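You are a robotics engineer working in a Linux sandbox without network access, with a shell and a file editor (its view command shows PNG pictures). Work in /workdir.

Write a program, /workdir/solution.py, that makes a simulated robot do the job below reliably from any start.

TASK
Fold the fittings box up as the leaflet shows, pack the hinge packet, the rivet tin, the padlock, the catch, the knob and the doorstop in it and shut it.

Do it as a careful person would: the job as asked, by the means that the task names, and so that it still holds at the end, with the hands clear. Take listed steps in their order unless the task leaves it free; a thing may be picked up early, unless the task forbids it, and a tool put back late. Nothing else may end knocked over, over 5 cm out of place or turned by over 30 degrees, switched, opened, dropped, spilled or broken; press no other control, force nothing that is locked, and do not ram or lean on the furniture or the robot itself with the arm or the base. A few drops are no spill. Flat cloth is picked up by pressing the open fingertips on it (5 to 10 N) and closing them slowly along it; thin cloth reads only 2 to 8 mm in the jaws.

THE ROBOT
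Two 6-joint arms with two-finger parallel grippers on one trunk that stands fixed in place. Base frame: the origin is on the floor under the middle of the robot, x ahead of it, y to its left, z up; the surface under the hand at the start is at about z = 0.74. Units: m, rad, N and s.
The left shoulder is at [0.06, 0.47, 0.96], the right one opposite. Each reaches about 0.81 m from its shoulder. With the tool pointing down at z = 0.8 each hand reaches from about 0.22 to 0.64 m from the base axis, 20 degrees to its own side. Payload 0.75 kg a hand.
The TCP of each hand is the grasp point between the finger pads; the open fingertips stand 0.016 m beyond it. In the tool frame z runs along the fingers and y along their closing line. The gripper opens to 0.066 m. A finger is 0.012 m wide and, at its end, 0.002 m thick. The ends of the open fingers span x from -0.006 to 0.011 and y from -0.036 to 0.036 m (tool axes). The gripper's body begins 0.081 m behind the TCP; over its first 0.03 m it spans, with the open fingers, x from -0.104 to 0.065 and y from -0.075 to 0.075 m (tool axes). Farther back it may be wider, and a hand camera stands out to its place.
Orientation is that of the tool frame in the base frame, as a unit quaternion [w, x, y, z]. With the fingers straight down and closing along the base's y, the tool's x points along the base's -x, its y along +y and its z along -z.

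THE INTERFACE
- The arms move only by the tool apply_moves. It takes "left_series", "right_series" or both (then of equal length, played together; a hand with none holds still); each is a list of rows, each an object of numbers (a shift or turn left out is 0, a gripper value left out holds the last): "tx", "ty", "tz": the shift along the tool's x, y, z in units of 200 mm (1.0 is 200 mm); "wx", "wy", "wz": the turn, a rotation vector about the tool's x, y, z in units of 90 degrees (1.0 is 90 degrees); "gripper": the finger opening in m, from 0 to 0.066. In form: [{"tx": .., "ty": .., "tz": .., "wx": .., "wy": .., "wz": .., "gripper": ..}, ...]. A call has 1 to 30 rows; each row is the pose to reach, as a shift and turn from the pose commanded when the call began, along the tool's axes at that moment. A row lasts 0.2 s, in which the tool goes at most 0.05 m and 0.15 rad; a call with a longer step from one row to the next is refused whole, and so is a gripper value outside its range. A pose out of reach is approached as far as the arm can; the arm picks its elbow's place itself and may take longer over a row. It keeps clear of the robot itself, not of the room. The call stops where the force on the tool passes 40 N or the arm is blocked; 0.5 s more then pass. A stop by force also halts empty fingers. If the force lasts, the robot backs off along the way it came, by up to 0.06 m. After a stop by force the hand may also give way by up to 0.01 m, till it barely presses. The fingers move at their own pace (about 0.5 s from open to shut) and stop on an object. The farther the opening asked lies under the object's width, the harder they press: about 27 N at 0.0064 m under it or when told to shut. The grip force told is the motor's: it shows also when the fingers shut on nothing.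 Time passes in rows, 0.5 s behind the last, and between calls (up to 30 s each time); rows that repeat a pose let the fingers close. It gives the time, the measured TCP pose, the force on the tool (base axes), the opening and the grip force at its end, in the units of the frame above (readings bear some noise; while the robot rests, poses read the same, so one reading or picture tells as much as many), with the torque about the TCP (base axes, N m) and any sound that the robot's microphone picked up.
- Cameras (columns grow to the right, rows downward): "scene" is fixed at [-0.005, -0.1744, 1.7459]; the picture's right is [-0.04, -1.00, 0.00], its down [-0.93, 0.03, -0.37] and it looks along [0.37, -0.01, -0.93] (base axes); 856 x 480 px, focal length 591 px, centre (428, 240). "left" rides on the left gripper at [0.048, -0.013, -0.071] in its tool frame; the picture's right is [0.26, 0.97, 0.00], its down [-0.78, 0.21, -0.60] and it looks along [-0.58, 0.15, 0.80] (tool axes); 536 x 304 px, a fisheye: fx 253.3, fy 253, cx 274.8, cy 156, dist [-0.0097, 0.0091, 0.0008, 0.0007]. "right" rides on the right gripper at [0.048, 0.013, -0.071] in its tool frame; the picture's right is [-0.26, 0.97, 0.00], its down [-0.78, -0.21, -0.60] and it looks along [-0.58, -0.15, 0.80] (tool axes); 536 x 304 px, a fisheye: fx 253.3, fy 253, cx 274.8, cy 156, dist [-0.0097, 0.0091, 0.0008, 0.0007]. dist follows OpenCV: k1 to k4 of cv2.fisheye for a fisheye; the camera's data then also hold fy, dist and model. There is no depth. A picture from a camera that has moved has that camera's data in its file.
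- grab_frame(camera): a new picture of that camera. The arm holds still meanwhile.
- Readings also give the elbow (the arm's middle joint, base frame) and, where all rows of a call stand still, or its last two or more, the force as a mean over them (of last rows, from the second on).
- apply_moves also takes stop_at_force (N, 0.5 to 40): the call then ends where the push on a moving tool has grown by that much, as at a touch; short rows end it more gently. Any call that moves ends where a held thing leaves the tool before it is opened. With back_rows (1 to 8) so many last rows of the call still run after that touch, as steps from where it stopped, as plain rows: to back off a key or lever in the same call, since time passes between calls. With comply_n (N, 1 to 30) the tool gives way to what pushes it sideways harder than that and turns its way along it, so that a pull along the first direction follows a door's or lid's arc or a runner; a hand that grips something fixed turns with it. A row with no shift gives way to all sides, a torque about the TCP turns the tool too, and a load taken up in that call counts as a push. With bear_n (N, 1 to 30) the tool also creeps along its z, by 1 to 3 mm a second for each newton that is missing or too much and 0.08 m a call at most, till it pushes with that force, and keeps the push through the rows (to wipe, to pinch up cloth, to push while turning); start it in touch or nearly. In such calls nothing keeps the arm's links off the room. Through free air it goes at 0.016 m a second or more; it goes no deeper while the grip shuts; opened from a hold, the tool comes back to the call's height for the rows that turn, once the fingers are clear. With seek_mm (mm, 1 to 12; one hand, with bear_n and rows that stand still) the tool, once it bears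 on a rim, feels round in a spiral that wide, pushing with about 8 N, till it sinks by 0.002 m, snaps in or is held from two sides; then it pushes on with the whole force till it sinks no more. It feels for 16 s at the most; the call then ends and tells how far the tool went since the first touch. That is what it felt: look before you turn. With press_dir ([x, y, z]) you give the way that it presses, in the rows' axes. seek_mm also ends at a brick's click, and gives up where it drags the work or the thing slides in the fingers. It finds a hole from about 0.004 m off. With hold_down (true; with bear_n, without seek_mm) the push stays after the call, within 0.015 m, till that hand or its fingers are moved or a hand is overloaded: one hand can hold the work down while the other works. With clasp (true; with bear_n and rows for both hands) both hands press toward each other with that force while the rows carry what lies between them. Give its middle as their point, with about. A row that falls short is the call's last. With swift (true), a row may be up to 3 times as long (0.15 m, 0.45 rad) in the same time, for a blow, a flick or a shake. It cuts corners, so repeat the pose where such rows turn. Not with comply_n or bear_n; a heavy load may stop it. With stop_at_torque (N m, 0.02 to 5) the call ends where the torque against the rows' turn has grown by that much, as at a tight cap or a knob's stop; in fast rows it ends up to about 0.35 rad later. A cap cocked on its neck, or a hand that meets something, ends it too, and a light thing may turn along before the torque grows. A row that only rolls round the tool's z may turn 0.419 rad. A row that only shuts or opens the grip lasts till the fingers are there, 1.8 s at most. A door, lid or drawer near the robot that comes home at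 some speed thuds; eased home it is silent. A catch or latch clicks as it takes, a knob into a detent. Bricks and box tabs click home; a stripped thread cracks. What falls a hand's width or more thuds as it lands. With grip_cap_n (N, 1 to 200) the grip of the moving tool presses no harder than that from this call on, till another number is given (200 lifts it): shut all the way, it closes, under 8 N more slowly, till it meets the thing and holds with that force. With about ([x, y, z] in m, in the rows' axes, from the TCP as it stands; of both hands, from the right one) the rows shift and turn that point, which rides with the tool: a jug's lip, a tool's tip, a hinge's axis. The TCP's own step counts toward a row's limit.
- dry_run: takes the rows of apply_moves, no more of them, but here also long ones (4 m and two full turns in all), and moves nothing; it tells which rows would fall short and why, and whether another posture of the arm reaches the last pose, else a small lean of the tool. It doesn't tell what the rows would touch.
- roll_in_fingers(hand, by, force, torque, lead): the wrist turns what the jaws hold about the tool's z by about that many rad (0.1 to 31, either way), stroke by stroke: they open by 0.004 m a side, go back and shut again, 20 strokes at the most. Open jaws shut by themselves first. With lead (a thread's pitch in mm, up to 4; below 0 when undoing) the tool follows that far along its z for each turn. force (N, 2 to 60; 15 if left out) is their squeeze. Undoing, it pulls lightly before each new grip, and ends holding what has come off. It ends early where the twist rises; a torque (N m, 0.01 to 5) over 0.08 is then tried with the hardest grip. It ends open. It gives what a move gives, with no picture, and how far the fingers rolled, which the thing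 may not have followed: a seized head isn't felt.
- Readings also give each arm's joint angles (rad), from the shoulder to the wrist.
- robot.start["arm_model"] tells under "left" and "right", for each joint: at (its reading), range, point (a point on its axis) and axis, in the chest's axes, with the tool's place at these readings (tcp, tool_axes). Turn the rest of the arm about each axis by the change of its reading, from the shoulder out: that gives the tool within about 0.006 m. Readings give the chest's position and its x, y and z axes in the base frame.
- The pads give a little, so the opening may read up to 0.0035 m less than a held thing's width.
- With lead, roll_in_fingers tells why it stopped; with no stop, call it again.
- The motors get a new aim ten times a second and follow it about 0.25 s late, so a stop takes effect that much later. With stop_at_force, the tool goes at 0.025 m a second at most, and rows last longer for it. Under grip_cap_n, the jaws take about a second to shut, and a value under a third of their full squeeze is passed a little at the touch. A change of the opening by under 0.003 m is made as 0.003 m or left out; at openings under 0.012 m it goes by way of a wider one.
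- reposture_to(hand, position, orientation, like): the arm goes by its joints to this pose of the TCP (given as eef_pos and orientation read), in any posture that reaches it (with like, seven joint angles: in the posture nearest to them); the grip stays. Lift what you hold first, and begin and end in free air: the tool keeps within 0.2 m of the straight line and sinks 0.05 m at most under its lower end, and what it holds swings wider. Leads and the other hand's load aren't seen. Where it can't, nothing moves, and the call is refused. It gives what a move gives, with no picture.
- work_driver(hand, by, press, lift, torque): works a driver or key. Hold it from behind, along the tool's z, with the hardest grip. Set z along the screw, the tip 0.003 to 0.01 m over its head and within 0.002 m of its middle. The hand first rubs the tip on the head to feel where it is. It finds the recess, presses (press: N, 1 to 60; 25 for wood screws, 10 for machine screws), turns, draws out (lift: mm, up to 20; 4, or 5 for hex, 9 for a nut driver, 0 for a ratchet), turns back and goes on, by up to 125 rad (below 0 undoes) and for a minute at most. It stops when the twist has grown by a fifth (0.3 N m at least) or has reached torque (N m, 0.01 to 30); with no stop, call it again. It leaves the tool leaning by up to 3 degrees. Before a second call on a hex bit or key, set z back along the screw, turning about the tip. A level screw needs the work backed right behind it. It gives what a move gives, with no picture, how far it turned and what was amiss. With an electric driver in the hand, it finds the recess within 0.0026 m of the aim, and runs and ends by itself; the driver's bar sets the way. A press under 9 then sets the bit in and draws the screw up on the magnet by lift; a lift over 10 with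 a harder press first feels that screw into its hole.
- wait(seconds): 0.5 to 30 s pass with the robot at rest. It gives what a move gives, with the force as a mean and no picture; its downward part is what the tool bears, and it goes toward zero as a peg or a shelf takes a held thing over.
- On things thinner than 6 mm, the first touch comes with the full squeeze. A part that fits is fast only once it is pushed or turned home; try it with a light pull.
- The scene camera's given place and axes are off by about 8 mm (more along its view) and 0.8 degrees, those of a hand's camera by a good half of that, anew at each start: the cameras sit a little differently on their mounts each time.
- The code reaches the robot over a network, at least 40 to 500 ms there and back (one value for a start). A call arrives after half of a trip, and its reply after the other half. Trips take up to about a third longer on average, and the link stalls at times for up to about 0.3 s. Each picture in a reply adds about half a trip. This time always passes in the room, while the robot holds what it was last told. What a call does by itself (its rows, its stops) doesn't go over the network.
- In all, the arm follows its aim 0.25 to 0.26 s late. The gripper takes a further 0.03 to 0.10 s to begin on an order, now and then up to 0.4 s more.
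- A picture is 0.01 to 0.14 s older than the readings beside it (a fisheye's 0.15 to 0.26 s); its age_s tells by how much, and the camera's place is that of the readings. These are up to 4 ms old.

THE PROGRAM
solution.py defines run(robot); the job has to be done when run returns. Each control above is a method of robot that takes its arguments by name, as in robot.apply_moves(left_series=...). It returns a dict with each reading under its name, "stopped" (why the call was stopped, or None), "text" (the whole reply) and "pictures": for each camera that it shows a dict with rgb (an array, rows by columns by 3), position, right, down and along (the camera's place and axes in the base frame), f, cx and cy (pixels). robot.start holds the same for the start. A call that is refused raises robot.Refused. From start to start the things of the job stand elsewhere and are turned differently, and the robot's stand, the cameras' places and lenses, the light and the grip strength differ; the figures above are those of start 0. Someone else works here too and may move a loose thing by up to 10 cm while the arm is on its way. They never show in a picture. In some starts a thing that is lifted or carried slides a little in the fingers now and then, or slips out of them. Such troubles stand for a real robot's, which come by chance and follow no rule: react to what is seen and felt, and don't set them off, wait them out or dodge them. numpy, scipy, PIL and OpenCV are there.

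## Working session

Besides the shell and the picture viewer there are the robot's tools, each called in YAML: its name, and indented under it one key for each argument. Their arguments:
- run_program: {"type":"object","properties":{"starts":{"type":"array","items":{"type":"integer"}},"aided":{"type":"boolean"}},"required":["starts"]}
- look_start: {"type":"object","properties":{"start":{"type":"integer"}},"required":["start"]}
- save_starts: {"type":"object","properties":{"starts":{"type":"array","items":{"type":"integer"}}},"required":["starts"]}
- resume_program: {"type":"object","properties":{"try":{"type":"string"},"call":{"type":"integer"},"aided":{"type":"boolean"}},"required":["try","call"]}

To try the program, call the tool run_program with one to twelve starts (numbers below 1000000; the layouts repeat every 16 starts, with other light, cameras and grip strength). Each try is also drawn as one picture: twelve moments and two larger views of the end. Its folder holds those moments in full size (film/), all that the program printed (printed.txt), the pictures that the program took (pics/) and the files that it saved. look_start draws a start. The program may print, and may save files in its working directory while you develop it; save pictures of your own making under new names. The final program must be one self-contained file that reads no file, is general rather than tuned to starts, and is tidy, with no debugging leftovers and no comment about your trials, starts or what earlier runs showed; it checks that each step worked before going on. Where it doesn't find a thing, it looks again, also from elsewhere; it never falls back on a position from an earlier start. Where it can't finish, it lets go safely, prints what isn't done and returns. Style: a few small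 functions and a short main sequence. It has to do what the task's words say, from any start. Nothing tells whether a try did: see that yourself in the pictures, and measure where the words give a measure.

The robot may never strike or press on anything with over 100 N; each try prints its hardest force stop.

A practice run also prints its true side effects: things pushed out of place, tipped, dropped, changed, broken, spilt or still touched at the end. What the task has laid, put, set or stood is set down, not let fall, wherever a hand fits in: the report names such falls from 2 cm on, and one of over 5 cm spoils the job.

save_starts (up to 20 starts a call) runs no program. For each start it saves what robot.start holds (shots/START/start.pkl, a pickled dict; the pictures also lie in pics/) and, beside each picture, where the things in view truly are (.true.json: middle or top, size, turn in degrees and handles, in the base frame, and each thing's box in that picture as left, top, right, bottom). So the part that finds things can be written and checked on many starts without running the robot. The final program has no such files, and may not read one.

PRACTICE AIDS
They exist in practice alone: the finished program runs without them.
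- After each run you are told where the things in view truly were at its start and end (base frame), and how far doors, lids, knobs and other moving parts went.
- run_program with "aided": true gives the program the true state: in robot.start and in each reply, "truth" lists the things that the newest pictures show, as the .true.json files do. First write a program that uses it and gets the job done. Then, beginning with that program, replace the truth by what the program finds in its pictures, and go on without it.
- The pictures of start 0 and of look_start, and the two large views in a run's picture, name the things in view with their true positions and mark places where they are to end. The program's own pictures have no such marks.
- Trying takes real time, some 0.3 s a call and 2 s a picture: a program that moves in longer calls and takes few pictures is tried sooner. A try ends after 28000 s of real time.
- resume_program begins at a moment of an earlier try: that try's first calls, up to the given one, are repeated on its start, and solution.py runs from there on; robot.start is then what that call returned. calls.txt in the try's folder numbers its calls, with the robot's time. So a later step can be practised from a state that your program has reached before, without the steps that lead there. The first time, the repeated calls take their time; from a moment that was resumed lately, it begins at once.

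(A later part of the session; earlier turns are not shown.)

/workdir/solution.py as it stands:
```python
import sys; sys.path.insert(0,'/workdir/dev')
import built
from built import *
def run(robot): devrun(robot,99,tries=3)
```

run_program:
  starts: [93,94,95,96,97,98,99,100,101,102,103,104]
  aided: true

```text
start 93: the program ran to its end; ended at 1149 s after 686 calls; force stops 0; side effects: none; picture: runs/099_start93/film.png
truly, at the start (base frame, m): fittings box middle [0.465, 0.047, 0.741], turned 154.0 degrees; hinge packet middle [0.313, -0.274, 0.75], turned 65.0 degrees; fittings box inside top [0.464, 0.046, 0.743], turned 154.0 degrees; rivet tin middle [0.401, -0.31, 0.75], turned -42.0 degrees; padlock middle [0.566, -0.293, 0.748], turned 99.0 degrees; catch middle [0.581, 0.265, 0.748], turned 164.0 degrees; knob middle [0.407, 0.276, 0.752], turned -38.0 degrees; doorstop middle [0.377, 0.337, 0.751], turned -168.0 degrees; fittings box lid middle [0.38, -0.128, 0.741], turned to 0.0 degrees (shut 90.0, open 0.0); fittings box right front ear middle [0.398, 0.19, 0.741], turned to -0.0 degrees (shut 90.0, open 0.0); fittings box right lid wing middle [0.278, -0.082, 0.741], turned to 0.0 degrees (shut 90.0, open 0.0); fittings box back wall middle [0.421, -0.043, 0.741], turned to -0.0 degrees (shut 90.0, open 0.0); fittings box lid flap middle [0.341, -0.209, 0.741], turned to 0.0 degrees (shut 90.0, open 0.0); fittings box right back ear middle [0.312, 0.011, 0.741], turned to 0.0 degrees (shut 90.0, open 0.0); fittings box inner wall middle [0.533, 0.189, 0.741], turned to -0.0 degrees (shut 90.0, open 0.0); fittings box wall top middle [0.52, 0.163, 0.741], turned to -0.0 degrees (shut 90.0, open 0.0)
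truly, at the end (base frame, m): fittings box middle [0.386, 0.039, 0.741], turned -180.0 degrees; fittings box inside top [0.386, 0.038, 0.743], turned -180.0 degrees; electrode cap middle [0.351, 0.645, 0.752], turned -90.0 degrees; water tube middle [0.363, 0.735, 0.783], turned -90.0 degrees; blue hose tail middle [0.363, 0.425, 0.773], turned -90.0 degrees; red hose tail middle [0.439, 0.425, 0.773], turned -90.0 degrees; die spring middle [0.326, -0.882, 0.762], turned -90.0 degrees; die spring middle [0.406, -0.882, 0.762], turned -90.0 degrees; leaflet middle [0.69, 0.58, 0.873], turned -90.0 degrees
truly, parts that move: fittings box lid turns from 90 (shut) to 0 (open) degrees: 0 at the start, -8.8 to 92.5 on the way, 92.5 at the end; fittings box right front ear turns from 90 (shut) to 0 (open) degrees: -0 at the start, -21.1 to 137.3 on the way, 89.6 at the end; fittings box right lid wing turns from 90 (shut) to 0 (open) degrees: 0 at the start, 0 to 172 on the way, 96.4 at the end; fittings box back wall turns from 90 (shut) to 0 (open) degrees: -0 at the start, -1.1 to 90.6 on the way, 87.6 at the end; fittings box lid flap turns from 90 (shut) to 0 (open) degrees: 0 at the start, -24.1 to 123.9 on the way, 87.2 at the end; fittings box right back ear turns from 90 (shut) to 0 (open) degrees: 0 at the start, -21 to 146 on the way, 89.4 at the end; fittings box inner wall turns from 90 (shut) to 0 (open) degrees: -0 at the start, -0 to 109.7 on the way, 97.1 at the end; fittings box wall top turns from 90 (shut) to 0 (open) degrees: -0 at the start, -0 to 98.2 on the way, 82 at the end
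done

start 94: the program ran to its end; ended at 1390 s after 774 calls; force stops 3, the hardest at 41 N; side effects: none; picture: runs/099_start94/film.png
truly, at the start (base frame, m): fittings box middle [0.394, 0.196, 0.741], turned 177.0 degrees; hinge packet middle [0.345, -0.236, 0.75], turned 68.0 degrees; fittings box inside top [0.394, 0.194, 0.743], turned 177.0 degrees; rivet tin middle [0.484, -0.199, 0.75], turned 120.0 degrees; padlock middle [0.597, -0.212, 0.748], turned 25.0 degrees; catch middle [0.484, 0.434, 0.748], turned 68.0 degrees; knob middle [0.593, 0.377, 0.752], turned 85.0 degrees; doorstop middle [0.396, 0.446, 0.751], turned -69.0 degrees; fittings box front wall middle [0.401, 0.295, 0.741], turned to -0.0 degrees (shut 90.0, open 0.0); fittings box wall top middle [0.402, 0.324, 0.741], turned to -0.0 degrees (shut 90.0, open 0.0); fittings box inner wall middle [0.404, 0.352, 0.741], turned to -0.0 degrees (shut 90.0, open 0.0); fittings box right front ear middle [0.279, 0.303, 0.741], turned to -0.0 degrees (shut 90.0, open 0.0); fittings box left front ear middle [0.522, 0.288, 0.741], turned to -0.0 degrees (shut 90.0, open 0.0); fittings box right side middle [0.272, 0.203, 0.741], turned to 0.0 degrees (shut 90.0, open 0.0); fittings box left side middle [0.516, 0.188, 0.741], turned to 0.0 degrees (shut 90.0, open 0.0); fittings box back wall middle [0.388, 0.096, 0.741], turned to -0.0 degrees (shut 90.0, open 0.0)
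truly, at the end (base frame, m): fittings box middle [0.389, 0.075, 0.741], turned 180.0 degrees; fittings box inside top [0.389, 0.073, 0.743], turned 180.0 degrees; blue hose tail middle [0.313, 0.525, 0.773], turned -90.0 degrees; red hose tail middle [0.389, 0.525, 0.773], turned -90.0 degrees; electrode cap middle [0.301, 0.745, 0.752], turned -90.0 degrees; die spring middle [0.276, -0.782, 0.762], turned -90.0 degrees; die spring middle [0.356, -0.782, 0.762], turned -90.0 degrees; water tube middle [0.313, 0.835, 0.783], turned -90.0 degrees; leaflet middle [0.639, 0.68, 0.873], turned -90.0 degrees
truly, parts that move: fittings box front wall turns from 90 (shut) to 0 (open) degrees: -0 at the start, -0.1 to 90.5 on the way, 89.5 at the end; fittings box wall top turns from 90 (shut) to 0 (open) degrees: -0 at the start, -0 to 91.2 on the way, 84.1 at the end; fittings box inner wall turns from 90 (shut) to 0 (open) degrees: -0 at the start, -0 to 109.9 on the way, 95 at the end; fittings box right front ear turns from 90 (shut) to 0 (open) degrees: -0 at the start, -23.9 to 141.1 on the way, 89.6 at the end; fittings box left front ear turns from 90 (shut) to 0 (open) degrees: -0 at the start, -29.9 to 137 on the way, 89.6 at the end; fittings box right side turns from 90 (shut) to 0 (open) degrees: 0 at the start, 0 to 144.8 on the way, 89.6 at the end; fittings box left side turns from 90 (shut) to 0 (open) degrees: 0 at the start, 0 to 147.4 on the way, 89.6 at the end; fittings box back wall turns from 90 (shut) to 0 (open) degrees: -0 at the start, -0.3 to 90.6 on the way, 87.5 at the end
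Trouble: stopped in row 1 (right hand): the force on the tool passed its limit at 40 N (the readings are from after the stop); the commanded pose is now the measured one
Trouble: stopped in row 4 (left hand): the force on the tool passed its limit at 40 N (the readings are from after the stop); the commanded pose is now the measured one
Trouble: stopped in row 4 (left hand): the force on the tool passed its limit at 41 N (the readings are from after the stop); the commanded pose is now the measured one
done

start 95: the program ran to its end; ended at 1093 s after 649 calls; force stops 0; side effects: none; picture: runs/099_start95/film.png
truly, at the start (base frame, m): fittings box middle [0.391, 0.016, 0.741], turned 178.0 degrees; hinge packet middle [0.687, -0.311, 0.75], turned -86.0 degrees; fittings box inside top [0.391, 0.014, 0.743], turned 178.0 degrees; rivet tin middle [0.525, -0.289, 0.75], turned -31.0 degrees; padlock middle [0.457, -0.333, 0.748], turned 79.0 degrees; catch middle [0.437, 0.267, 0.748], turned 96.0 degrees; knob middle [0.385, 0.297, 0.752], turned -76.0 degrees; doorstop middle [0.666, 0.284, 0.751], turned -121.0 degrees; fittings box front wall middle [0.395, 0.115, 0.741], turned to -0.0 degrees (shut 90.0, open 0.0); fittings box wall top middle [0.396, 0.144, 0.741], turned to -0.0 degrees (shut 90.0, open 0.0); fittings box right front ear middle [0.273, 0.12, 0.741], turned to -0.0 degrees (shut 90.0, open 0.0); fittings box inner wall middle [0.397, 0.173, 0.741], turned to -0.0 degrees (shut 90.0, open 0.0); fittings box right side middle [0.269, 0.02, 0.741], turned to 0.0 degrees (shut 90.0, open 0.0); fittings box left front ear middle [0.517, 0.111, 0.741], turned to -0.0 degrees (shut 90.0, open 0.0); fittings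 box left side middle [0.513, 0.011, 0.741], turned to 0.0 degrees (shut 90.0, open 0.0); fittings box back wall middle [0.387, -0.084, 0.741], turned to -0.0 degrees (shut 90.0, open 0.0)
truly, at the end (base frame, m): fittings box middle [0.387, 0.028, 0.741], turned 179.0 degrees; electrode cap middle [0.351, 0.645, 0.752], turned -90.0 degrees; blue hose tail middle [0.363, 0.425, 0.773], turned -90.0 degrees; red hose tail middle [0.439, 0.425, 0.773], turned -90.0 degrees; die spring middle [0.326, -0.882, 0.762], turned -90.0 degrees; die spring middle [0.406, -0.882, 0.762], turned -90.0 degrees; leaflet middle [0.689, 0.58, 0.873], turned -90.0 degrees
truly, parts that move: fittings box front wall turns from 90 (shut) to 0 (open) degrees: -0 at the start, -0 to 90.5 on the way, 89.5 at the end; fittings box wall top turns from 90 (shut) to 0 (open) degrees: -0 at the start, -0 to 97 on the way, 82.9 at the end; fittings box right front ear turns from 90 (shut) to 0 (open) degrees: -0 at the start, -17.8 to 139 on the way, 89.6 at the end; fittings box inner wall turns from 90 (shut) to 0 (open) degrees: -0 at the start, -1.6 to 109.4 on the way, 96.2 at the end; fittings box right side turns from 90 (shut) to 0 (open) degrees: 0 at the start, 0 to 142.7 on the way, 89.7 at the end; fittings box left front ear turns from 90 (shut) to 0 (open) degrees: -0 at the start, -34.7 to 135.5 on the way, 89.6 at the end; fittings box left side turns from 90 (shut) to 0 (open) degrees: 0 at the start, 0 to 148.5 on the way, 89.7 at the end; fittings box back wall turns from 90 (shut) to 0 (open) degrees: -0 at the start, -1 to 90.6 on the way, 87.6 at the end
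done

start 96: the program ran to its end; ended at 1403 s after 814 calls; force stops 0; side effects: none; picture: runs/099_start96/film.png
truly, at the start (base frame, m): fittings box middle [0.391, -0.166, 0.741], turned 159.0 degrees; hinge packet middle [0.306, -0.532, 0.75], turned 62.0 degrees; fittings box inside top [0.391, -0.168, 0.743], turned 159.0 degrees; rivet tin middle [0.555, -0.358, 0.75], turned -12.0 degrees; padlock middle [0.395, -0.462, 0.748], turned -167.0 degrees; catch middle [0.298, 0.192, 0.748], turned 112.0 degrees; knob middle [0.391, 0.18, 0.752], turned -83.0 degrees; doorstop middle [0.576, 0.173, 0.751], turned 49.0 degrees; fittings box right front ear middle [0.313, -0.029, 0.741], turned to -0.0 degrees (shut 90.0, open 0.0); fittings box wall top middle [0.437, -0.046, 0.741], turned to -0.0 degrees (shut 90.0, open 0.0); fittings box inner wall middle [0.447, -0.019, 0.741], turned to -0.0 degrees (shut 90.0, open 0.0); fittings box front wall middle [0.427, -0.073, 0.741], turned to -0.0 degrees (shut 90.0, open 0.0); fittings box right side middle [0.277, -0.123, 0.741], turned to 0.0 degrees (shut 90.0, open 0.0); fittings box left lid wing middle [0.425, -0.39, 0.741], turned to 0.0 degrees (shut 90.0, open 0.0); fittings box lid middle [0.322, -0.348, 0.741], turned to -0.0 degrees (shut 90.0, open 0.0); fittings box lid flap middle [0.29, -0.432, 0.741], turned to 0.0 degrees (shut 90.0, open 0.0)
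truly, at the end (base frame, m): fittings box middle [0.375, 0.027, 0.741], turned 178.0 degrees; water tube middle [0.363, 0.635, 0.783], turned -90.0 degrees; electrode cap middle [0.351, 0.545, 0.752], turned -90.0 degrees; blue hose tail middle [0.363, 0.325, 0.773], turned -90.0 degrees; red hose tail middle [0.439, 0.325, 0.773], turned -90.0 degrees; leaflet middle [0.69, 0.48, 0.873], turned -90.0 degrees; die spring middle [0.326, -0.982, 0.762], turned -90.0 degrees
truly, parts that move: fittings box right front ear turns from 90 (shut) to 0 (open) degrees: -0 at the start, -18.5 to 136.7 on the way, 89.6 at the end; fittings box wall top turns from 90 (shut) to 0 (open) degrees: -0 at the start, -0.3 to 96.9 on the way, 90.4 at the end; fittings box inner wall turns from 90 (shut) to 0 (open) degrees: -0 at the start, -1.6 to 109 on the way, 88.8 at the end; fittings box front wall turns from 90 (shut) to 0 (open) degrees: -0 at the start, -0.1 to 90.5 on the way, 89.4 at the end; fittings box right side turns from 90 (shut) to 0 (open) degrees: 0 at the start, 0 to 142.9 on the way, 89.5 at the end; fittings box left lid wing turns from 90 (shut) to 0 (open) degrees: 0 at the start, -0.7 to 172 on the way, 97.8 at the end; fittings box lid turns from 90 (shut) to 0 (open) degrees: -0 at the start, -4.3 to 92.7 on the way, 92.7 at the end; fittings box lid flap turns from 90 (shut) to 0 (open) degrees: 0 at the start, -24.6 to 122 on the way, 87 at the end
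Trouble: stopped in row 3 (right hand): the held thing left the tool; the commanded pose is now the measured one
Trouble: stopped in row 3 (right hand): the held thing left the tool; the commanded pose is now the measured one
done

start 97: the program ran to its end; ended at 1233 s after 689 calls; force stops 0; side effects: none; picture: runs/099_start97/film.png
truly, at the start (base frame, m): fittings box middle [0.39, 0.049, 0.741], turned 178.0 degrees; hinge packet middle [0.348, -0.34, 0.75], turned -32.0 degrees; fittings box inside top [0.389, 0.048, 0.743], turned 178.0 degrees; rivet tin middle [0.555, -0.208, 0.75], turned 45.0 degrees; padlock middle [0.691, -0.293, 0.748], turned -155.0 degrees; catch middle [0.415, 0.367, 0.748], turned 116.0 degrees; knob middle [0.294, 0.367, 0.752], turned 133.0 degrees; doorstop middle [0.579, 0.17, 0.751], turned -27.0 degrees; fittings box right front ear middle [0.27, 0.153, 0.741], turned to -0.0 degrees (shut 90.0, open 0.0); fittings box front wall middle [0.392, 0.149, 0.741], turned to -0.0 degrees (shut 90.0, open 0.0); fittings box right side middle [0.267, 0.053, 0.741], turned to 0.0 degrees (shut 90.0, open 0.0); fittings box wall top middle [0.393, 0.178, 0.741], turned to -0.0 degrees (shut 90.0, open 0.0); fittings box inner wall middle [0.394, 0.206, 0.741], turned to -0.0 degrees (shut 90.0, open 0.0); fittings box right lid wing middle [0.273, -0.145, 0.741], turned to 0.0 degrees (shut 90.0, open 0.0); fittings box lid middle [0.384, -0.145, 0.741], turned to 0.0 degrees (shut 90.0, open 0.0); fittings box right back ear middle [0.265, -0.046, 0.741], turned to 0.0 degrees (shut 90.0, open 0.0)
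truly, at the end (base frame, m): fittings box middle [0.379, 0.034, 0.741], turned 179.0 degrees; electrode cap middle [0.351, 0.645, 0.752], turned -90.0 degrees; water tube middle [0.363, 0.735, 0.783], turned -90.0 degrees; blue hose tail middle [0.363, 0.425, 0.773], turned -90.0 degrees; red hose tail middle [0.439, 0.425, 0.773], turned -90.0 degrees; die spring middle [0.326, -0.882, 0.762], turned -90.0 degrees; die spring middle [0.406, -0.882, 0.762], turned -90.0 degrees; tabbed flap middle [0.201, 0.935, 0.764], turned -90.0 degrees; leaflet middle [0.689, 0.58, 0.873], turned -90.0 degrees
truly, parts that move: fittings box right front ear turns from 90 (shut) to 0 (open) degrees: -0 at the start, -16.6 to 137.6 on the way, 89.6 at the end; fittings box front wall turns from 90 (shut) to 0 (open) degrees: -0 at the start, -0.1 to 90.5 on the way, 89.5 at the end; fittings box right side turns from 90 (shut) to 0 (open) degrees: 0 at the start, 0 to 142.2 on the way, 89.5 at the end; fittings box wall top turns from 90 (shut) to 0 (open) degrees: -0 at the start, -0 to 96.8 on the way, 82.2 at the end; fittings box inner wall turns from 90 (shut) to 0 (open) degrees: -0 at the start, -0 to 109.5 on the way, 97 at the end; fittings box right lid wing turns from 90 (shut) to 0 (open) degrees: 0 at the start, -0.3 to 172 on the way, 96.6 at the end; fittings box lid turns from 90 (shut) to 0 (open) degrees: 0 at the start, -5.6 to 92.7 on the way, 92.6 at the end; fittings box right back ear turns from 90 (shut) to 0 (open) degrees: 0 at the start, -16.5 to 145.3 on the way, 89.4 at the end
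done

start 98: the program ran to its end; ended at 1367 s after 732 calls; force stops 1, the hardest at 40 N; side effects: none; picture: runs/099_start98/film.png
truly, at the start (base frame, m): fittings box middle [0.434, -0.006, 0.741], turned 171.0 degrees; hinge packet middle [0.416, -0.48, 0.75], turned 177.0 degrees; fittings box inside top [0.433, -0.008, 0.743], turned 171.0 degrees; rivet tin middle [0.328, -0.354, 0.75], turned 100.0 degrees; padlock middle [0.519, -0.403, 0.748], turned 176.0 degrees; catch middle [0.536, 0.21, 0.748], turned -7.0 degrees; knob middle [0.323, 0.276, 0.752], turned 88.0 degrees; doorstop middle [0.472, 0.254, 0.751], turned -100.0 degrees; fittings box right front ear middle [0.328, 0.111, 0.741], turned to -0.0 degrees (shut 90.0, open 0.0); fittings box right side middle [0.313, 0.013, 0.741], turned to 0.0 degrees (shut 90.0, open 0.0); fittings box front wall middle [0.449, 0.093, 0.741], turned to -0.0 degrees (shut 90.0, open 0.0); fittings box wall top middle [0.453, 0.121, 0.741], turned to -0.0 degrees (shut 90.0, open 0.0); fittings box inner wall middle [0.457, 0.149, 0.741], turned to -0.0 degrees (shut 90.0, open 0.0); fittings box right back ear middle [0.298, -0.085, 0.741], turned to 0.0 degrees (shut 90.0, open 0.0); blue hose tail middle [0.363, 0.325, 0.773], turned -90.0 degrees; fittings box back wall middle [0.418, -0.104, 0.741], turned to -0.0 degrees (shut 90.0, open 0.0)
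truly, at the end (base frame, m): fittings box middle [0.378, 0.109, 0.741], turned 176.0 degrees; water tube middle [0.363, 0.635, 0.783], turned -90.0 degrees; electrode cap middle [0.351, 0.545, 0.752], turned -90.0 degrees; flat hinge middle [0.331, 0.835, 0.759], turned -90.0 degrees; tabbed flap middle [0.201, 0.835, 0.764], turned -90.0 degrees; blue hose tail middle [0.363, 0.325, 0.773], turned -90.0 degrees; red hose tail middle [0.439, 0.325, 0.773], turned -90.0 degrees; leaflet middle [0.69, 0.48, 0.873], turned -90.0 degrees; die spring middle [0.326, -0.982, 0.762], turned -90.0 degrees
truly, parts that move: fittings box right front ear turns from 90 (shut) to 0 (open) degrees: -0 at the start, -19.8 to 141.2 on the way, 89.6 at the end; fittings box right side turns from 90 (shut) to 0 (open) degrees: 0 at the start, 0 to 143.4 on the way, 89.6 at the end; fittings box front wall turns from 90 (shut) to 0 (open) degrees: -0 at the start, -0.1 to 90.5 on the way, 89.4 at the end; fittings box wall top turns from 90 (shut) to 0 (open) degrees: -0 at the start, -0 to 97.5 on the way, 90.9 at the end; fittings box inner wall turns from 90 (shut) to 0 (open) degrees: -0 at the start, -0 to 109.7 on the way, 88.3 at the end; fittings box right back ear turns from 90 (shut) to 0 (open) degrees: 0 at the start, -19.8 to 145.7 on the way, 89.4 at the end; fittings box back wall turns from 90 (shut) to 0 (open) degrees: -0 at the start, -1.1 to 90.5 on the way, 87.5 at the end; fittings box lid flap turns from 90 (shut) to 0 (open) degrees: 0 at the start, -25.7 to 125.6 on the way, 87.2 at the end
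Trouble: stopped in row 4 (left hand): the force on the tool passed its limit at 40 N (the readings are from after the stop); the commanded pose is now the measured one
done

start 99: the program ran to its end; ended at 1338 s after 723 calls; force stops 1, the hardest at 40 N; side effects: none; picture: runs/099_start99/film.png
truly, at the start (base frame, m): fittings box middle [0.431, 0.046, 0.741], turned 175.0 degrees; hinge packet middle [0.342, -0.304, 0.75], turned -164.0 degrees; fittings box inside top [0.431, 0.044, 0.743], turned 175.0 degrees; rivet tin middle [0.449, -0.362, 0.75], turned 37.0 degrees; padlock middle [0.686, -0.288, 0.748], turned 63.0 degrees; catch middle [0.304, 0.286, 0.748], turned -53.0 degrees; knob middle [0.542, 0.375, 0.752], turned 35.0 degrees; doorstop middle [0.468, 0.293, 0.751], turned -63.0 degrees; fittings box right lid wing middle [0.302, -0.14, 0.741], turned to 0.0 degrees (shut 90.0, open 0.0); fittings box lid middle [0.413, -0.147, 0.741], turned to 0.0 degrees (shut 90.0, open 0.0); fittings box right back ear middle [0.3, -0.041, 0.741], turned to 0.0 degrees (shut 90.0, open 0.0); fittings box right front ear middle [0.318, 0.157, 0.741], turned to -0.0 degrees (shut 90.0, open 0.0); fittings box back wall middle [0.421, -0.053, 0.741], turned to -0.0 degrees (shut 90.0, open 0.0); fittings box inner wall middle [0.445, 0.203, 0.741], turned to -0.0 degrees (shut 90.0, open 0.0); fittings box lid flap middle [0.405, -0.237, 0.741], turned to 0.0 degrees (shut 90.0, open 0.0); fittings box wall top middle [0.443, 0.174, 0.741], turned to -0.0 degrees (shut 90.0, open 0.0)
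truly, at the end (base frame, m): fittings box middle [0.389, 0.02, 0.741], turned 179.0 degrees; electrode cap middle [0.351, 0.695, 0.752], turned -90.0 degrees; blue hose tail middle [0.363, 0.475, 0.773], turned -90.0 degrees; water tube middle [0.363, 0.785, 0.783], turned -90.0 degrees; red hose tail middle [0.439, 0.475, 0.773], turned -90.0 degrees; leaflet middle [0.69, 0.63, 0.873], turned -90.0 degrees; flat hinge middle [0.331, 0.985, 0.759], turned -90.0 degrees
truly, parts that move: fittings box right lid wing turns from 90 (shut) to 0 (open) degrees: 0 at the start, 0 to 172 on the way, 96.2 at the end; fittings box lid turns from 90 (shut) to 0 (open) degrees: 0 at the start, -4.4 to 93.1 on the way, 93.1 at the end; fittings box right back ear turns from 90 (shut) to 0 (open) degrees: 0 at the start, -25.3 to 145 on the way, 89.4 at the end; fittings box right front ear turns from 90 (shut) to 0 (open) degrees: -0 at the start, -25.3 to 138.1 on the way, 89.6 at the end; fittings box back wall turns from 90 (shut) to 0 (open) degrees: -0 at the start, -0.4 to 90.5 on the way, 87.6 at the end; fittings box inner wall turns from 90 (shut) to 0 (open) degrees: -0 at the start, -0 to 109.7 on the way, 97.3 at the end; fittings box lid flap turns from 90 (shut) to 0 (open) degrees: 0 at the start, -25.3 to 120.7 on the way, 86.6 at the end; fittings box wall top turns from 90 (shut) to 0 (open) degrees: -0 at the start, -0 to 97.5 on the way, 81.9 at the end
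Trouble: stopped in row 3 (right hand): the force on the tool passed its limit at 40 N (the readings are from after the stop); the commanded pose is now the measured one
done

start 100: the program ran to its end; ended at 1879 s after 859 calls; force stops 2, the hardest at 40 N; side effects: none; picture: runs/099_start100/film.png
truly, at the start (base frame, m): fittings box middle [0.459, -0.005, 0.741], turned -172.0 degrees; hinge packet middle [0.384, -0.355, 0.75], turned -170.0 degrees; fittings box inside top [0.459, -0.007, 0.743], turned -172.0 degrees; rivet tin middle [0.288, -0.333, 0.75], turned 8.0 degrees; padlock middle [0.543, -0.38, 0.748], turned 105.0 degrees; catch middle [0.533, 0.266, 0.748], turned 125.0 degrees; knob middle [0.652, 0.172, 0.752], turned 58.0 degrees; doorstop middle [0.304, 0.2, 0.751], turned 117.0 degrees; fittings box inner wall middle [0.436, 0.15, 0.741], turned to -0.0 degrees (shut 90.0, open 0.0); fittings box wall top middle [0.44, 0.122, 0.741], turned to -0.0 degrees (shut 90.0, open 0.0); fittings box front wall middle [0.444, 0.094, 0.741], turned to -0.0 degrees (shut 90.0, open 0.0); fittings box right front ear middle [0.323, 0.076, 0.741], turned to -0.0 degrees (shut 90.0, open 0.0); fittings box right side middle [0.338, -0.023, 0.741], turned to 0.0 degrees (shut 90.0, open 0.0); fittings box left front ear middle [0.565, 0.112, 0.741], turned to -0.0 degrees (shut 90.0, open 0.0); blue hose tail middle [0.363, 0.375, 0.773], turned -90.0 degrees; red hose tail middle [0.439, 0.375, 0.773], turned -90.0 degrees
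truly, at the end (base frame, m): fittings box middle [0.382, 0.042, 0.741], turned 180.0 degrees; water tube middle [0.363, 0.685, 0.783], turned -90.0 degrees; electrode cap middle [0.351, 0.595, 0.752], turned -90.0 degrees; blue hose tail middle [0.363, 0.375, 0.773], turned -90.0 degrees; red hose tail middle [0.439, 0.375, 0.773], turned -90.0 degrees; flat hinge middle [0.331, 0.885, 0.759], turned -90.0 degrees; tabbed flap middle [0.201, 0.885, 0.764], turned -90.0 degrees; die spring middle [0.326, -0.932, 0.762], turned -90.0 degrees; die spring middle [0.406, -0.932, 0.762], turned -90.0 degrees; leaflet middle [0.689, 0.53, 0.873], turned -90.0 degrees
truly, parts that move: fittings box inner wall turns from 90 (shut) to 0 (open) degrees: -0 at the start, -0.6 to 109.8 on the way, 90.5 at the end; fittings box wall top turns from 90 (shut) to 0 (open) degrees: -0 at the start, -0 to 97.2 on the way, 88.7 at the end; fittings box front wall turns from 90 (shut) to 0 (open) degrees: -0 at the start, -0.1 to 90.6 on the way, 89.4 at the end; fittings box right front ear turns from 90 (shut) to 0 (open) degrees: -0 at the start, -21.2 to 140.3 on the way, 89.6 at the end; fittings box right side turns from 90 (shut) to 0 (open) degrees: 0 at the start, 0 to 143.8 on the way, 89.5 at the end; fittings box left front ear turns from 90 (shut) to 0 (open) degrees: -0 at the start, -28.2 to 138.9 on the way, 89.6 at the end; fittings box right back ear turns from 90 (shut) to 0 (open) degrees: 0 at the start, -21.1 to 145.1 on the way, 89.4 at the end; fittings box right lid wing turns from 90 (shut) to 0 (open) degrees: 0 at the start, -0.1 to 172 on the way, 97.7 at the end
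Trouble: stopped in row 4 (left hand): the held thing left the tool; the commanded pose is now the measured one
Trouble: stopped in row 1 (right hand): the force on the tool passed its limit at 40 N (the readings are from after the stop); the commanded pose is now the measured one
Trouble: stopped in row 3 (right hand): the force on the tool passed its limit at 40 N (the readings are from after the stop); the commanded pose is now the measured one
Trouble: the flap has not gone in
done

start 101: the program ran to its end; ended at 1205 s after 616 calls; force stops 0; side effects: pack catch was dropped, not set down; catch was let fall 7 cm into its place; picture: runs/099_start101/film.png
truly, at the start (base frame, m): fittings box middle [0.464, -0.002, 0.741], turned -176.0 degrees; hinge packet middle [0.381, -0.353, 0.75], turned -104.0 degrees; fittings box inside top [0.465, -0.004, 0.743], turned -176.0 degrees; rivet tin middle [0.305, -0.367, 0.75], turned -108.0 degrees; padlock middle [0.607, -0.329, 0.748], turned 4.0 degrees; catch middle [0.686, 0.251, 0.748], turned 113.0 degrees; knob middle [0.532, 0.274, 0.752], turned -39.0 degrees; doorstop middle [0.324, 0.209, 0.751], turned 148.0 degrees; fittings box right lid wing middle [0.367, -0.207, 0.741], turned to 0.0 degrees (shut 90.0, open 0.0); fittings box lid middle [0.478, -0.196, 0.741], turned to 0.0 degrees (shut 90.0, open 0.0); fittings box lid flap middle [0.484, -0.286, 0.741], turned to 0.0 degrees (shut 90.0, open 0.0); fittings box right back ear middle [0.349, -0.11, 0.741], turned to 0.0 degrees (shut 90.0, open 0.0); fittings box back wall middle [0.471, -0.102, 0.741], turned to -0.0 degrees (shut 90.0, open 0.0); fittings box right front ear middle [0.336, 0.089, 0.741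], turned to -0.0 degrees (shut 90.0, open 0.0); fittings box left lid wing middle [0.589, -0.192, 0.741], turned to 0.0 degrees (shut 90.0, open 0.0); fittings box inner wall middle [0.454, 0.154, 0.741], turned to -0.0 degrees (shut 90.0, open 0.0)
truly, at the end (base frame, m): fittings box middle [0.384, 0.025, 0.741], turned -179.0 degrees; hinge packet middle [0.331, 0.008, 0.753], turned -89.0 degrees; fittings box inside top [0.384, 0.023, 0.743], turned -179.0 degrees; rivet tin middle [0.435, -0.007, 0.753], turned -88.0 degrees; padlock middle [0.381, 0.014, 0.751], turned 91.0 degrees; catch middle [0.694, 0.264, 0.748], turned -113.0 degrees; knob middle [0.502, 0.335, 0.752], turned -39.0 degrees; doorstop middle [0.293, 0.323, 0.751], turned 148.0 degrees; red hose tail middle [0.439, 0.425, 0.773], turned -90.0 degrees; leaflet middle [0.717, -0.011, 0.873], turned -89.0 degrees; fittings box left side middle [0.481, 0.027, 0.767], turned to 89.0 degrees (shut 90.0, open 0.0); leaflet middle [0.69, 0.58, 0.873], turned -90.0 degrees; fittings box wall top middle [0.382, 0.096, 0.793], turned to 85.4 degrees (shut 90.0, open 0.0); fittings box front wall middle [0.382, 0.099, 0.767], turned to 89.5 degrees (shut 90.0, open 0.0); fittings box inner wall middle [0.383, 0.092, 0.768], turned to 93.8 degrees (shut 90.0, open 0.0); blue hose tail middle [0.363, 0.425, 0.773], turned -90.0 degrees
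truly, parts that move: fittings box right lid wing turns from 90 (shut) to 0 (open) degrees: 0 at the start, -0.1 to 172 on the way, 98.4 at the end; fittings box lid turns from 90 (shut) to 0 (open) degrees: 0 at the start, -4.2 to 12.2 on the way, 0.1 at the end; fittings box lid flap turns from 90 (shut) to 0 (open) degrees: 0 at the start, -25.1 to 115.9 on the way, 64.1 at the end; fittings box right back ear turns from 90 (shut) to 0 (open) degrees: 0 at the start, -26.5 to 143.2 on the way, 85 at the end; fittings box back wall turns from 90 (shut) to 0 (open) degrees: -0 at the start, -1 to 54.2 on the way, 39.4 at the end; fittings box right front ear turns from 90 (shut) to 0 (open) degrees: -0 at the start, -26.5 to 139.1 on the way, 89.6 at the end; fittings box left lid wing turns from 90 (shut) to 0 (open) degrees: 0 at the start, 0 to 172 on the way, 99 at the end; fittings box inner wall turns from 90 (shut) to 0 (open) degrees: -0 at the start, -0.8 to 109.7 on the way, 93.8 at the end
Trouble: stopped in row 6 (left hand): the held thing left the tool; the commanded pose is now the measured one
Trouble: the catch is not in the fingers
Trouble: the catch is out of reach
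stopped in step 11

start 102: the program ran to its end; ended at 1156 s after 705 calls; force stops 0; side effects: none; picture: runs/099_start102/film.png
truly, at the start (base frame, m): fittings box middle [0.421, -0.152, 0.741], turned 150.0 degrees; hinge packet middle [0.376, -0.529, 0.75], turned -164.0 degrees; fittings box inside top [0.421, -0.154, 0.743], turned 150.0 degrees; rivet tin middle [0.27, -0.492, 0.75], turned -15.0 degrees; padlock middle [0.498, -0.443, 0.748], turned 114.0 degrees; catch middle [0.552, 0.046, 0.748], turned -85.0 degrees; knob middle [0.461, 0.134, 0.752], turned -98.0 degrees; doorstop middle [0.619, 0.208, 0.751], turned -13.0 degrees; water tube middle [0.363, 0.635, 0.783], turned -90.0 degrees; electrode cap middle [0.351, 0.545, 0.752], turned -90.0 degrees; fittings box left lid wing middle [0.42, -0.379, 0.741], turned to 0.0 degrees (shut 90.0, open 0.0); fittings box left back ear middle [0.478, -0.299, 0.741], turned to 0.0 degrees (shut 90.0, open 0.0); flat hinge middle [0.331, 0.835, 0.759], turned -90.0 degrees; fittings box lid middle [0.325, -0.321, 0.741], turned to -0.0 degrees (shut 90.0, open 0.0); fittings box back wall middle [0.372, -0.239, 0.741], turned to -0.0 degrees (shut 90.0, open 0.0); fittings box lid flap middle [0.28, -0.399, 0.741], turned to 0.0 degrees (shut 90.0, open 0.0)
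truly, at the end (base frame, m): fittings box middle [0.39, 0.026, 0.741], turned 178.0 degrees; water tube middle [0.363, 0.635, 0.783], turned -90.0 degrees; electrode cap middle [0.351, 0.545, 0.752], turned -90.0 degrees; blue hose tail middle [0.363, 0.325, 0.773], turned -90.0 degrees; red hose tail middle [0.439, 0.325, 0.773], turned -90.0 degrees; leaflet middle [0.69, 0.48, 0.873], turned -90.0 degrees; die spring middle [0.326, -0.982, 0.762], turned -90.0 degrees
truly, parts that move: fittings box left lid wing turns from 90 (shut) to 0 (open) degrees: 0 at the start, -0.2 to 169.5 on the way, 95.3 at the end; fittings box left back ear turns from 90 (shut) to 0 (open) degrees: 0 at the start, -26.3 to 152.4 on the way, 90.1 at the end; fittings box lid turns from 90 (shut) to 0 (open) degrees: -0 at the start, -4.3 to 93 on the way, 93 at the end; fittings box back wall turns from 90 (shut) to 0 (open) degrees: -0 at the start, -1 to 90.5 on the way, 87.6 at the end; fittings box lid flap turns from 90 (shut) to 0 (open) degrees: 0 at the start, -24.7 to 123.9 on the way, 86.8 at the end; fittings box left side turns from 90 (shut) to 0 (open) degrees: 0 at the start, 0 to 145.8 on the way, 89.5 at the end; fittings box right front ear turns from 90 (shut) to 0 (open) degrees: -0 at the start, -14.5 to 135.9 on the way, 89.6 at the end; fittings box inner wall turns from 90 (shut) to 0 (open) degrees: -0 at the start, -0.3 to 109.1 on the way, 96.7 at the end
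done

start 103: the program ran to its end; ended at 1484 s after 741 calls; force stops 0; side effects: none; picture: runs/099_start103/film.png
truly, at the start (base frame, m): fittings box middle [0.444, -0.03, 0.741], turned -170.0 degrees; hinge packet middle [0.317, -0.533, 0.75], turned 30.0 degrees; fittings box inside top [0.444, -0.032, 0.743], turned -170.0 degrees; rivet tin middle [0.405, -0.42, 0.75], turned 115.0 degrees; padlock middle [0.559, -0.48, 0.748], turned 150.0 degrees; catch middle [0.297, 0.136, 0.748], turned 71.0 degrees; knob middle [0.309, 0.202, 0.752], turned 157.0 degrees; doorstop middle [0.381, 0.213, 0.751], turned -133.0 degrees; fittings box lid flap middle [0.493, -0.31, 0.741], turned to 0.0 degrees (shut 90.0, open 0.0); fittings box lid middle [0.478, -0.221, 0.741], turned to 0.0 degrees (shut 90.0, open 0.0); fittings box right lid wing middle [0.368, -0.244, 0.741], turned to 0.0 degrees (shut 90.0, open 0.0); fittings box left lid wing middle [0.588, -0.205, 0.741], turned to 0.0 degrees (shut 90.0, open 0.0); fittings box right front ear middle [0.306, 0.047, 0.741], turned to -0.0 degrees (shut 90.0, open 0.0); fittings box right side middle [0.323, -0.051, 0.741], turned to 0.0 degrees (shut 90.0, open 0.0); fittings box back wall middle [0.461, -0.128, 0.741], turned to -0.0 degrees (shut 90.0, open 0.0); fittings box right back ear middle [0.341, -0.149, 0.741], turned to 0.0 degrees (shut 90.0, open 0.0)
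truly, at the end (base frame, m): fittings box middle [0.379, 0.05, 0.741], turned 180.0 degrees; fittings box inside top [0.379, 0.048, 0.743], turned 180.0 degrees; water tube middle [0.363, 0.635, 0.783], turned -90.0 degrees; electrode cap middle [0.351, 0.545, 0.752], turned -90.0 degrees; flat hinge middle [0.331, 0.835, 0.759], turned -90.0 degrees; tabbed flap middle [0.201, 0.835, 0.764], turned -90.0 degrees; blue hose tail middle [0.363, 0.325, 0.773], turned -90.0 degrees; red hose tail middle [0.439, 0.325, 0.773], turned -90.0 degrees; leaflet middle [0.69, 0.48, 0.873], turned -90.0 degrees; die spring middle [0.326, -0.982, 0.762], turned -90.0 degrees
truly, parts that move: fittings box lid flap turns from 90 (shut) to 0 (open) degrees: 0 at the start, -25.6 to 121.3 on the way, 85.9 at the end; fittings box lid turns from 90 (shut) to 0 (open) degrees: 0 at the start, -6.2 to 95.1 on the way, 93.9 at the end; fittings box right lid wing turns from 90 (shut) to 0 (open) degrees: 0 at the start, 0 to 172 on the way, 97 at the end; fittings box left lid wing turns from 90 (shut) to 0 (open) degrees: 0 at the start, 0 to 172 on the way, 97.2 at the end; fittings box right front ear turns from 90 (shut) to 0 (open) degrees: -0 at the start, -23.3 to 141.4 on the way, 89.6 at the end; fittings box right side turns from 90 (shut) to 0 (open) degrees: 0 at the start, 0 to 144.6 on the way, 89.7 at the end; fittings box back wall turns from 90 (shut) to 0 (open) degrees: -0 at the start, -1.1 to 90.5 on the way, 87.7 at the end; fittings box right back ear turns from 90 (shut) to 0 (open) degrees: 0 at the start, -23.3 to 144.1 on the way, 89.5 at the end
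Trouble: the flap has not gone in
done

start 104: the program ran to its end; ended at 1359 s after 787 calls; force stops 2, the hardest at 40 N; side effects: none; picture: runs/099_start104/film.png
truly, at the start (base frame, m): fittings box middle [0.349, -0.024, 0.741], turned 153.0 degrees; hinge packet middle [0.308, -0.38, 0.75], turned 151.0 degrees; fittings box inside top [0.349, -0.026, 0.743], turned 153.0 degrees; rivet tin middle [0.501, -0.356, 0.75], turned 149.0 degrees; padlock middle [0.422, -0.358, 0.748], turned 8.0 degrees; catch middle [0.25, 0.198, 0.748], turned 0.0 degrees; knob middle [0.633, 0.281, 0.752], turned -103.0 degrees; doorstop middle [0.295, 0.284, 0.751], turned 34.0 degrees; fittings box front wall middle [0.395, 0.065, 0.741], turned to -0.0 degrees (shut 90.0, open 0.0); fittings box wall top middle [0.408, 0.091, 0.741], turned to -0.0 degrees (shut 90.0, open 0.0); fittings box right front ear middle [0.286, 0.12, 0.741], turned to -0.0 degrees (shut 90.0, open 0.0); fittings box inner wall middle [0.421, 0.116, 0.741], turned to -0.0 degrees (shut 90.0, open 0.0); fittings box right side middle [0.241, 0.032, 0.741], turned to 0.0 degrees (shut 90.0, open 0.0); fittings box left lid wing middle [0.359, -0.251, 0.741], turned to 0.0 degrees (shut 90.0, open 0.0); fittings box left back ear middle [0.413, -0.168, 0.741], turned to 0.0 degrees (shut 90.0, open 0.0); fittings box left front ear middle [0.504, 0.01, 0.741], turned to -0.0 degrees (shut 90.0, open 0.0)
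truly, at the end (base frame, m): fittings box middle [0.389, 0.064, 0.741], turned 179.0 degrees; knob middle [0.335, 0.105, 0.755], turned -91.0 degrees; water tube middle [0.313, 0.685, 0.783], turned -90.0 degrees; electrode cap middle [0.301, 0.595, 0.752], turned -90.0 degrees; blue hose tail middle [0.313, 0.375, 0.773], turned -90.0 degrees; red hose tail middle [0.389, 0.375, 0.773], turned -90.0 degrees; leaflet middle [0.64, 0.53, 0.873], turned -90.0 degrees; die spring middle [0.276, -0.932, 0.762], turned -90.0 degrees; die spring middle [0.356, -0.932, 0.762], turned -90.0 degrees
truly, parts that move: fittings box front wall turns from 90 (shut) to 0 (open) degrees: -0 at the start, -0.1 to 90.5 on the way, 89.4 at the end; fittings box wall top turns from 90 (shut) to 0 (open) degrees: -0 at the start, -0 to 98.1 on the way, 86.1 at the end; fittings box right front ear turns from 90 (shut) to 0 (open) degrees: -0 at the start, -20.3 to 140.6 on the way, 89.6 at the end; fittings box inner wall turns from 90 (shut) to 0 (open) degrees: -0 at the start, -0.1 to 109.2 on the way, 93.1 at the end; fittings box right side turns from 90 (shut) to 0 (open) degrees: 0 at the start, 0 to 143.6 on the way, 89.7 at the end; fittings box left lid wing turns from 90 (shut) to 0 (open) degrees: 0 at the start, 0 to 172 on the way, 97.7 at the end; fittings box left back ear turns from 90 (shut) to 0 (open) degrees: 0 at the start, -42.6 to 153 on the way, 90 at the end; fittings box left front ear turns from 90 (shut) to 0 (open) degrees: -0 at the start, -42.6 to 134.9 on the way, 89.6 at the end
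Trouble: stopped in row 6 (right hand): the force on the tool passed its limit at 40 N (the readings are from after the stop); the commanded pose is now the measured one
Trouble: stopped in row 4 (left hand): the force on the tool passed its limit at 40 N (the readings are from after the stop); the commanded pose is now the measured one
Trouble: the flap has not gone in
done
```

```bash
cd /workdir; ls; ls runs | tail -15; grep -l FAILED runs/099_start*/log.txt; wc -l src/*.py; cat dev/build.py
```

```text
dev
pics
runs
shots
solution.py
src
start0
tmp
096_start1014
097_start1014
098_start1014
099_start100
099_start101
099_start102
099_start103
099_start104
099_start93
099_start94
099_start95
099_start96
099_start97
099_start98
099_start99
runs/099_start100/log.txt
runs/099_start101/log.txt
runs/099_start103/log.txt
runs/099_start104/log.txt
runs/099_start94/log.txt
runs/099_start96/log.txt
runs/099_start98/log.txt
runs/099_start99/log.txt
   70 src/a_geom.py
  147 src/b_box.py
  163 src/c_view.py
  170 src/d_arm.py
  215 src/e_find.py
  156 src/f_rig.py
  203 src/g_job.py
  157 src/h_carry.py
  320 src/i_fold.py
  212 src/j_lid.py
  143 src/k_main.py
 1956 total
import glob,sys,re
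src=''.join(open(f).read().rstrip('\n')+'\n\n\n' for f in sorted(glob.glob('/workdir/src/[a-z]_*.py'))).rstrip('\n')+'\n'
if sys.argv[1:]==['final']:
    open('/workdir/solution.py','w').write(''.join(l for l in src.splitlines(True) if 'dbg(' not in l))
else:
    open('/workdir/dev/built.py','w').write(src+'\n'+open('/workdir/dev/tail.py').read())
    open('/workdir/solution.py','w').write("import sys; sys.path.insert(0,'/workdir/dev')\nimport built\nfrom built import *\n"+open(sys.argv[1]).read())
```

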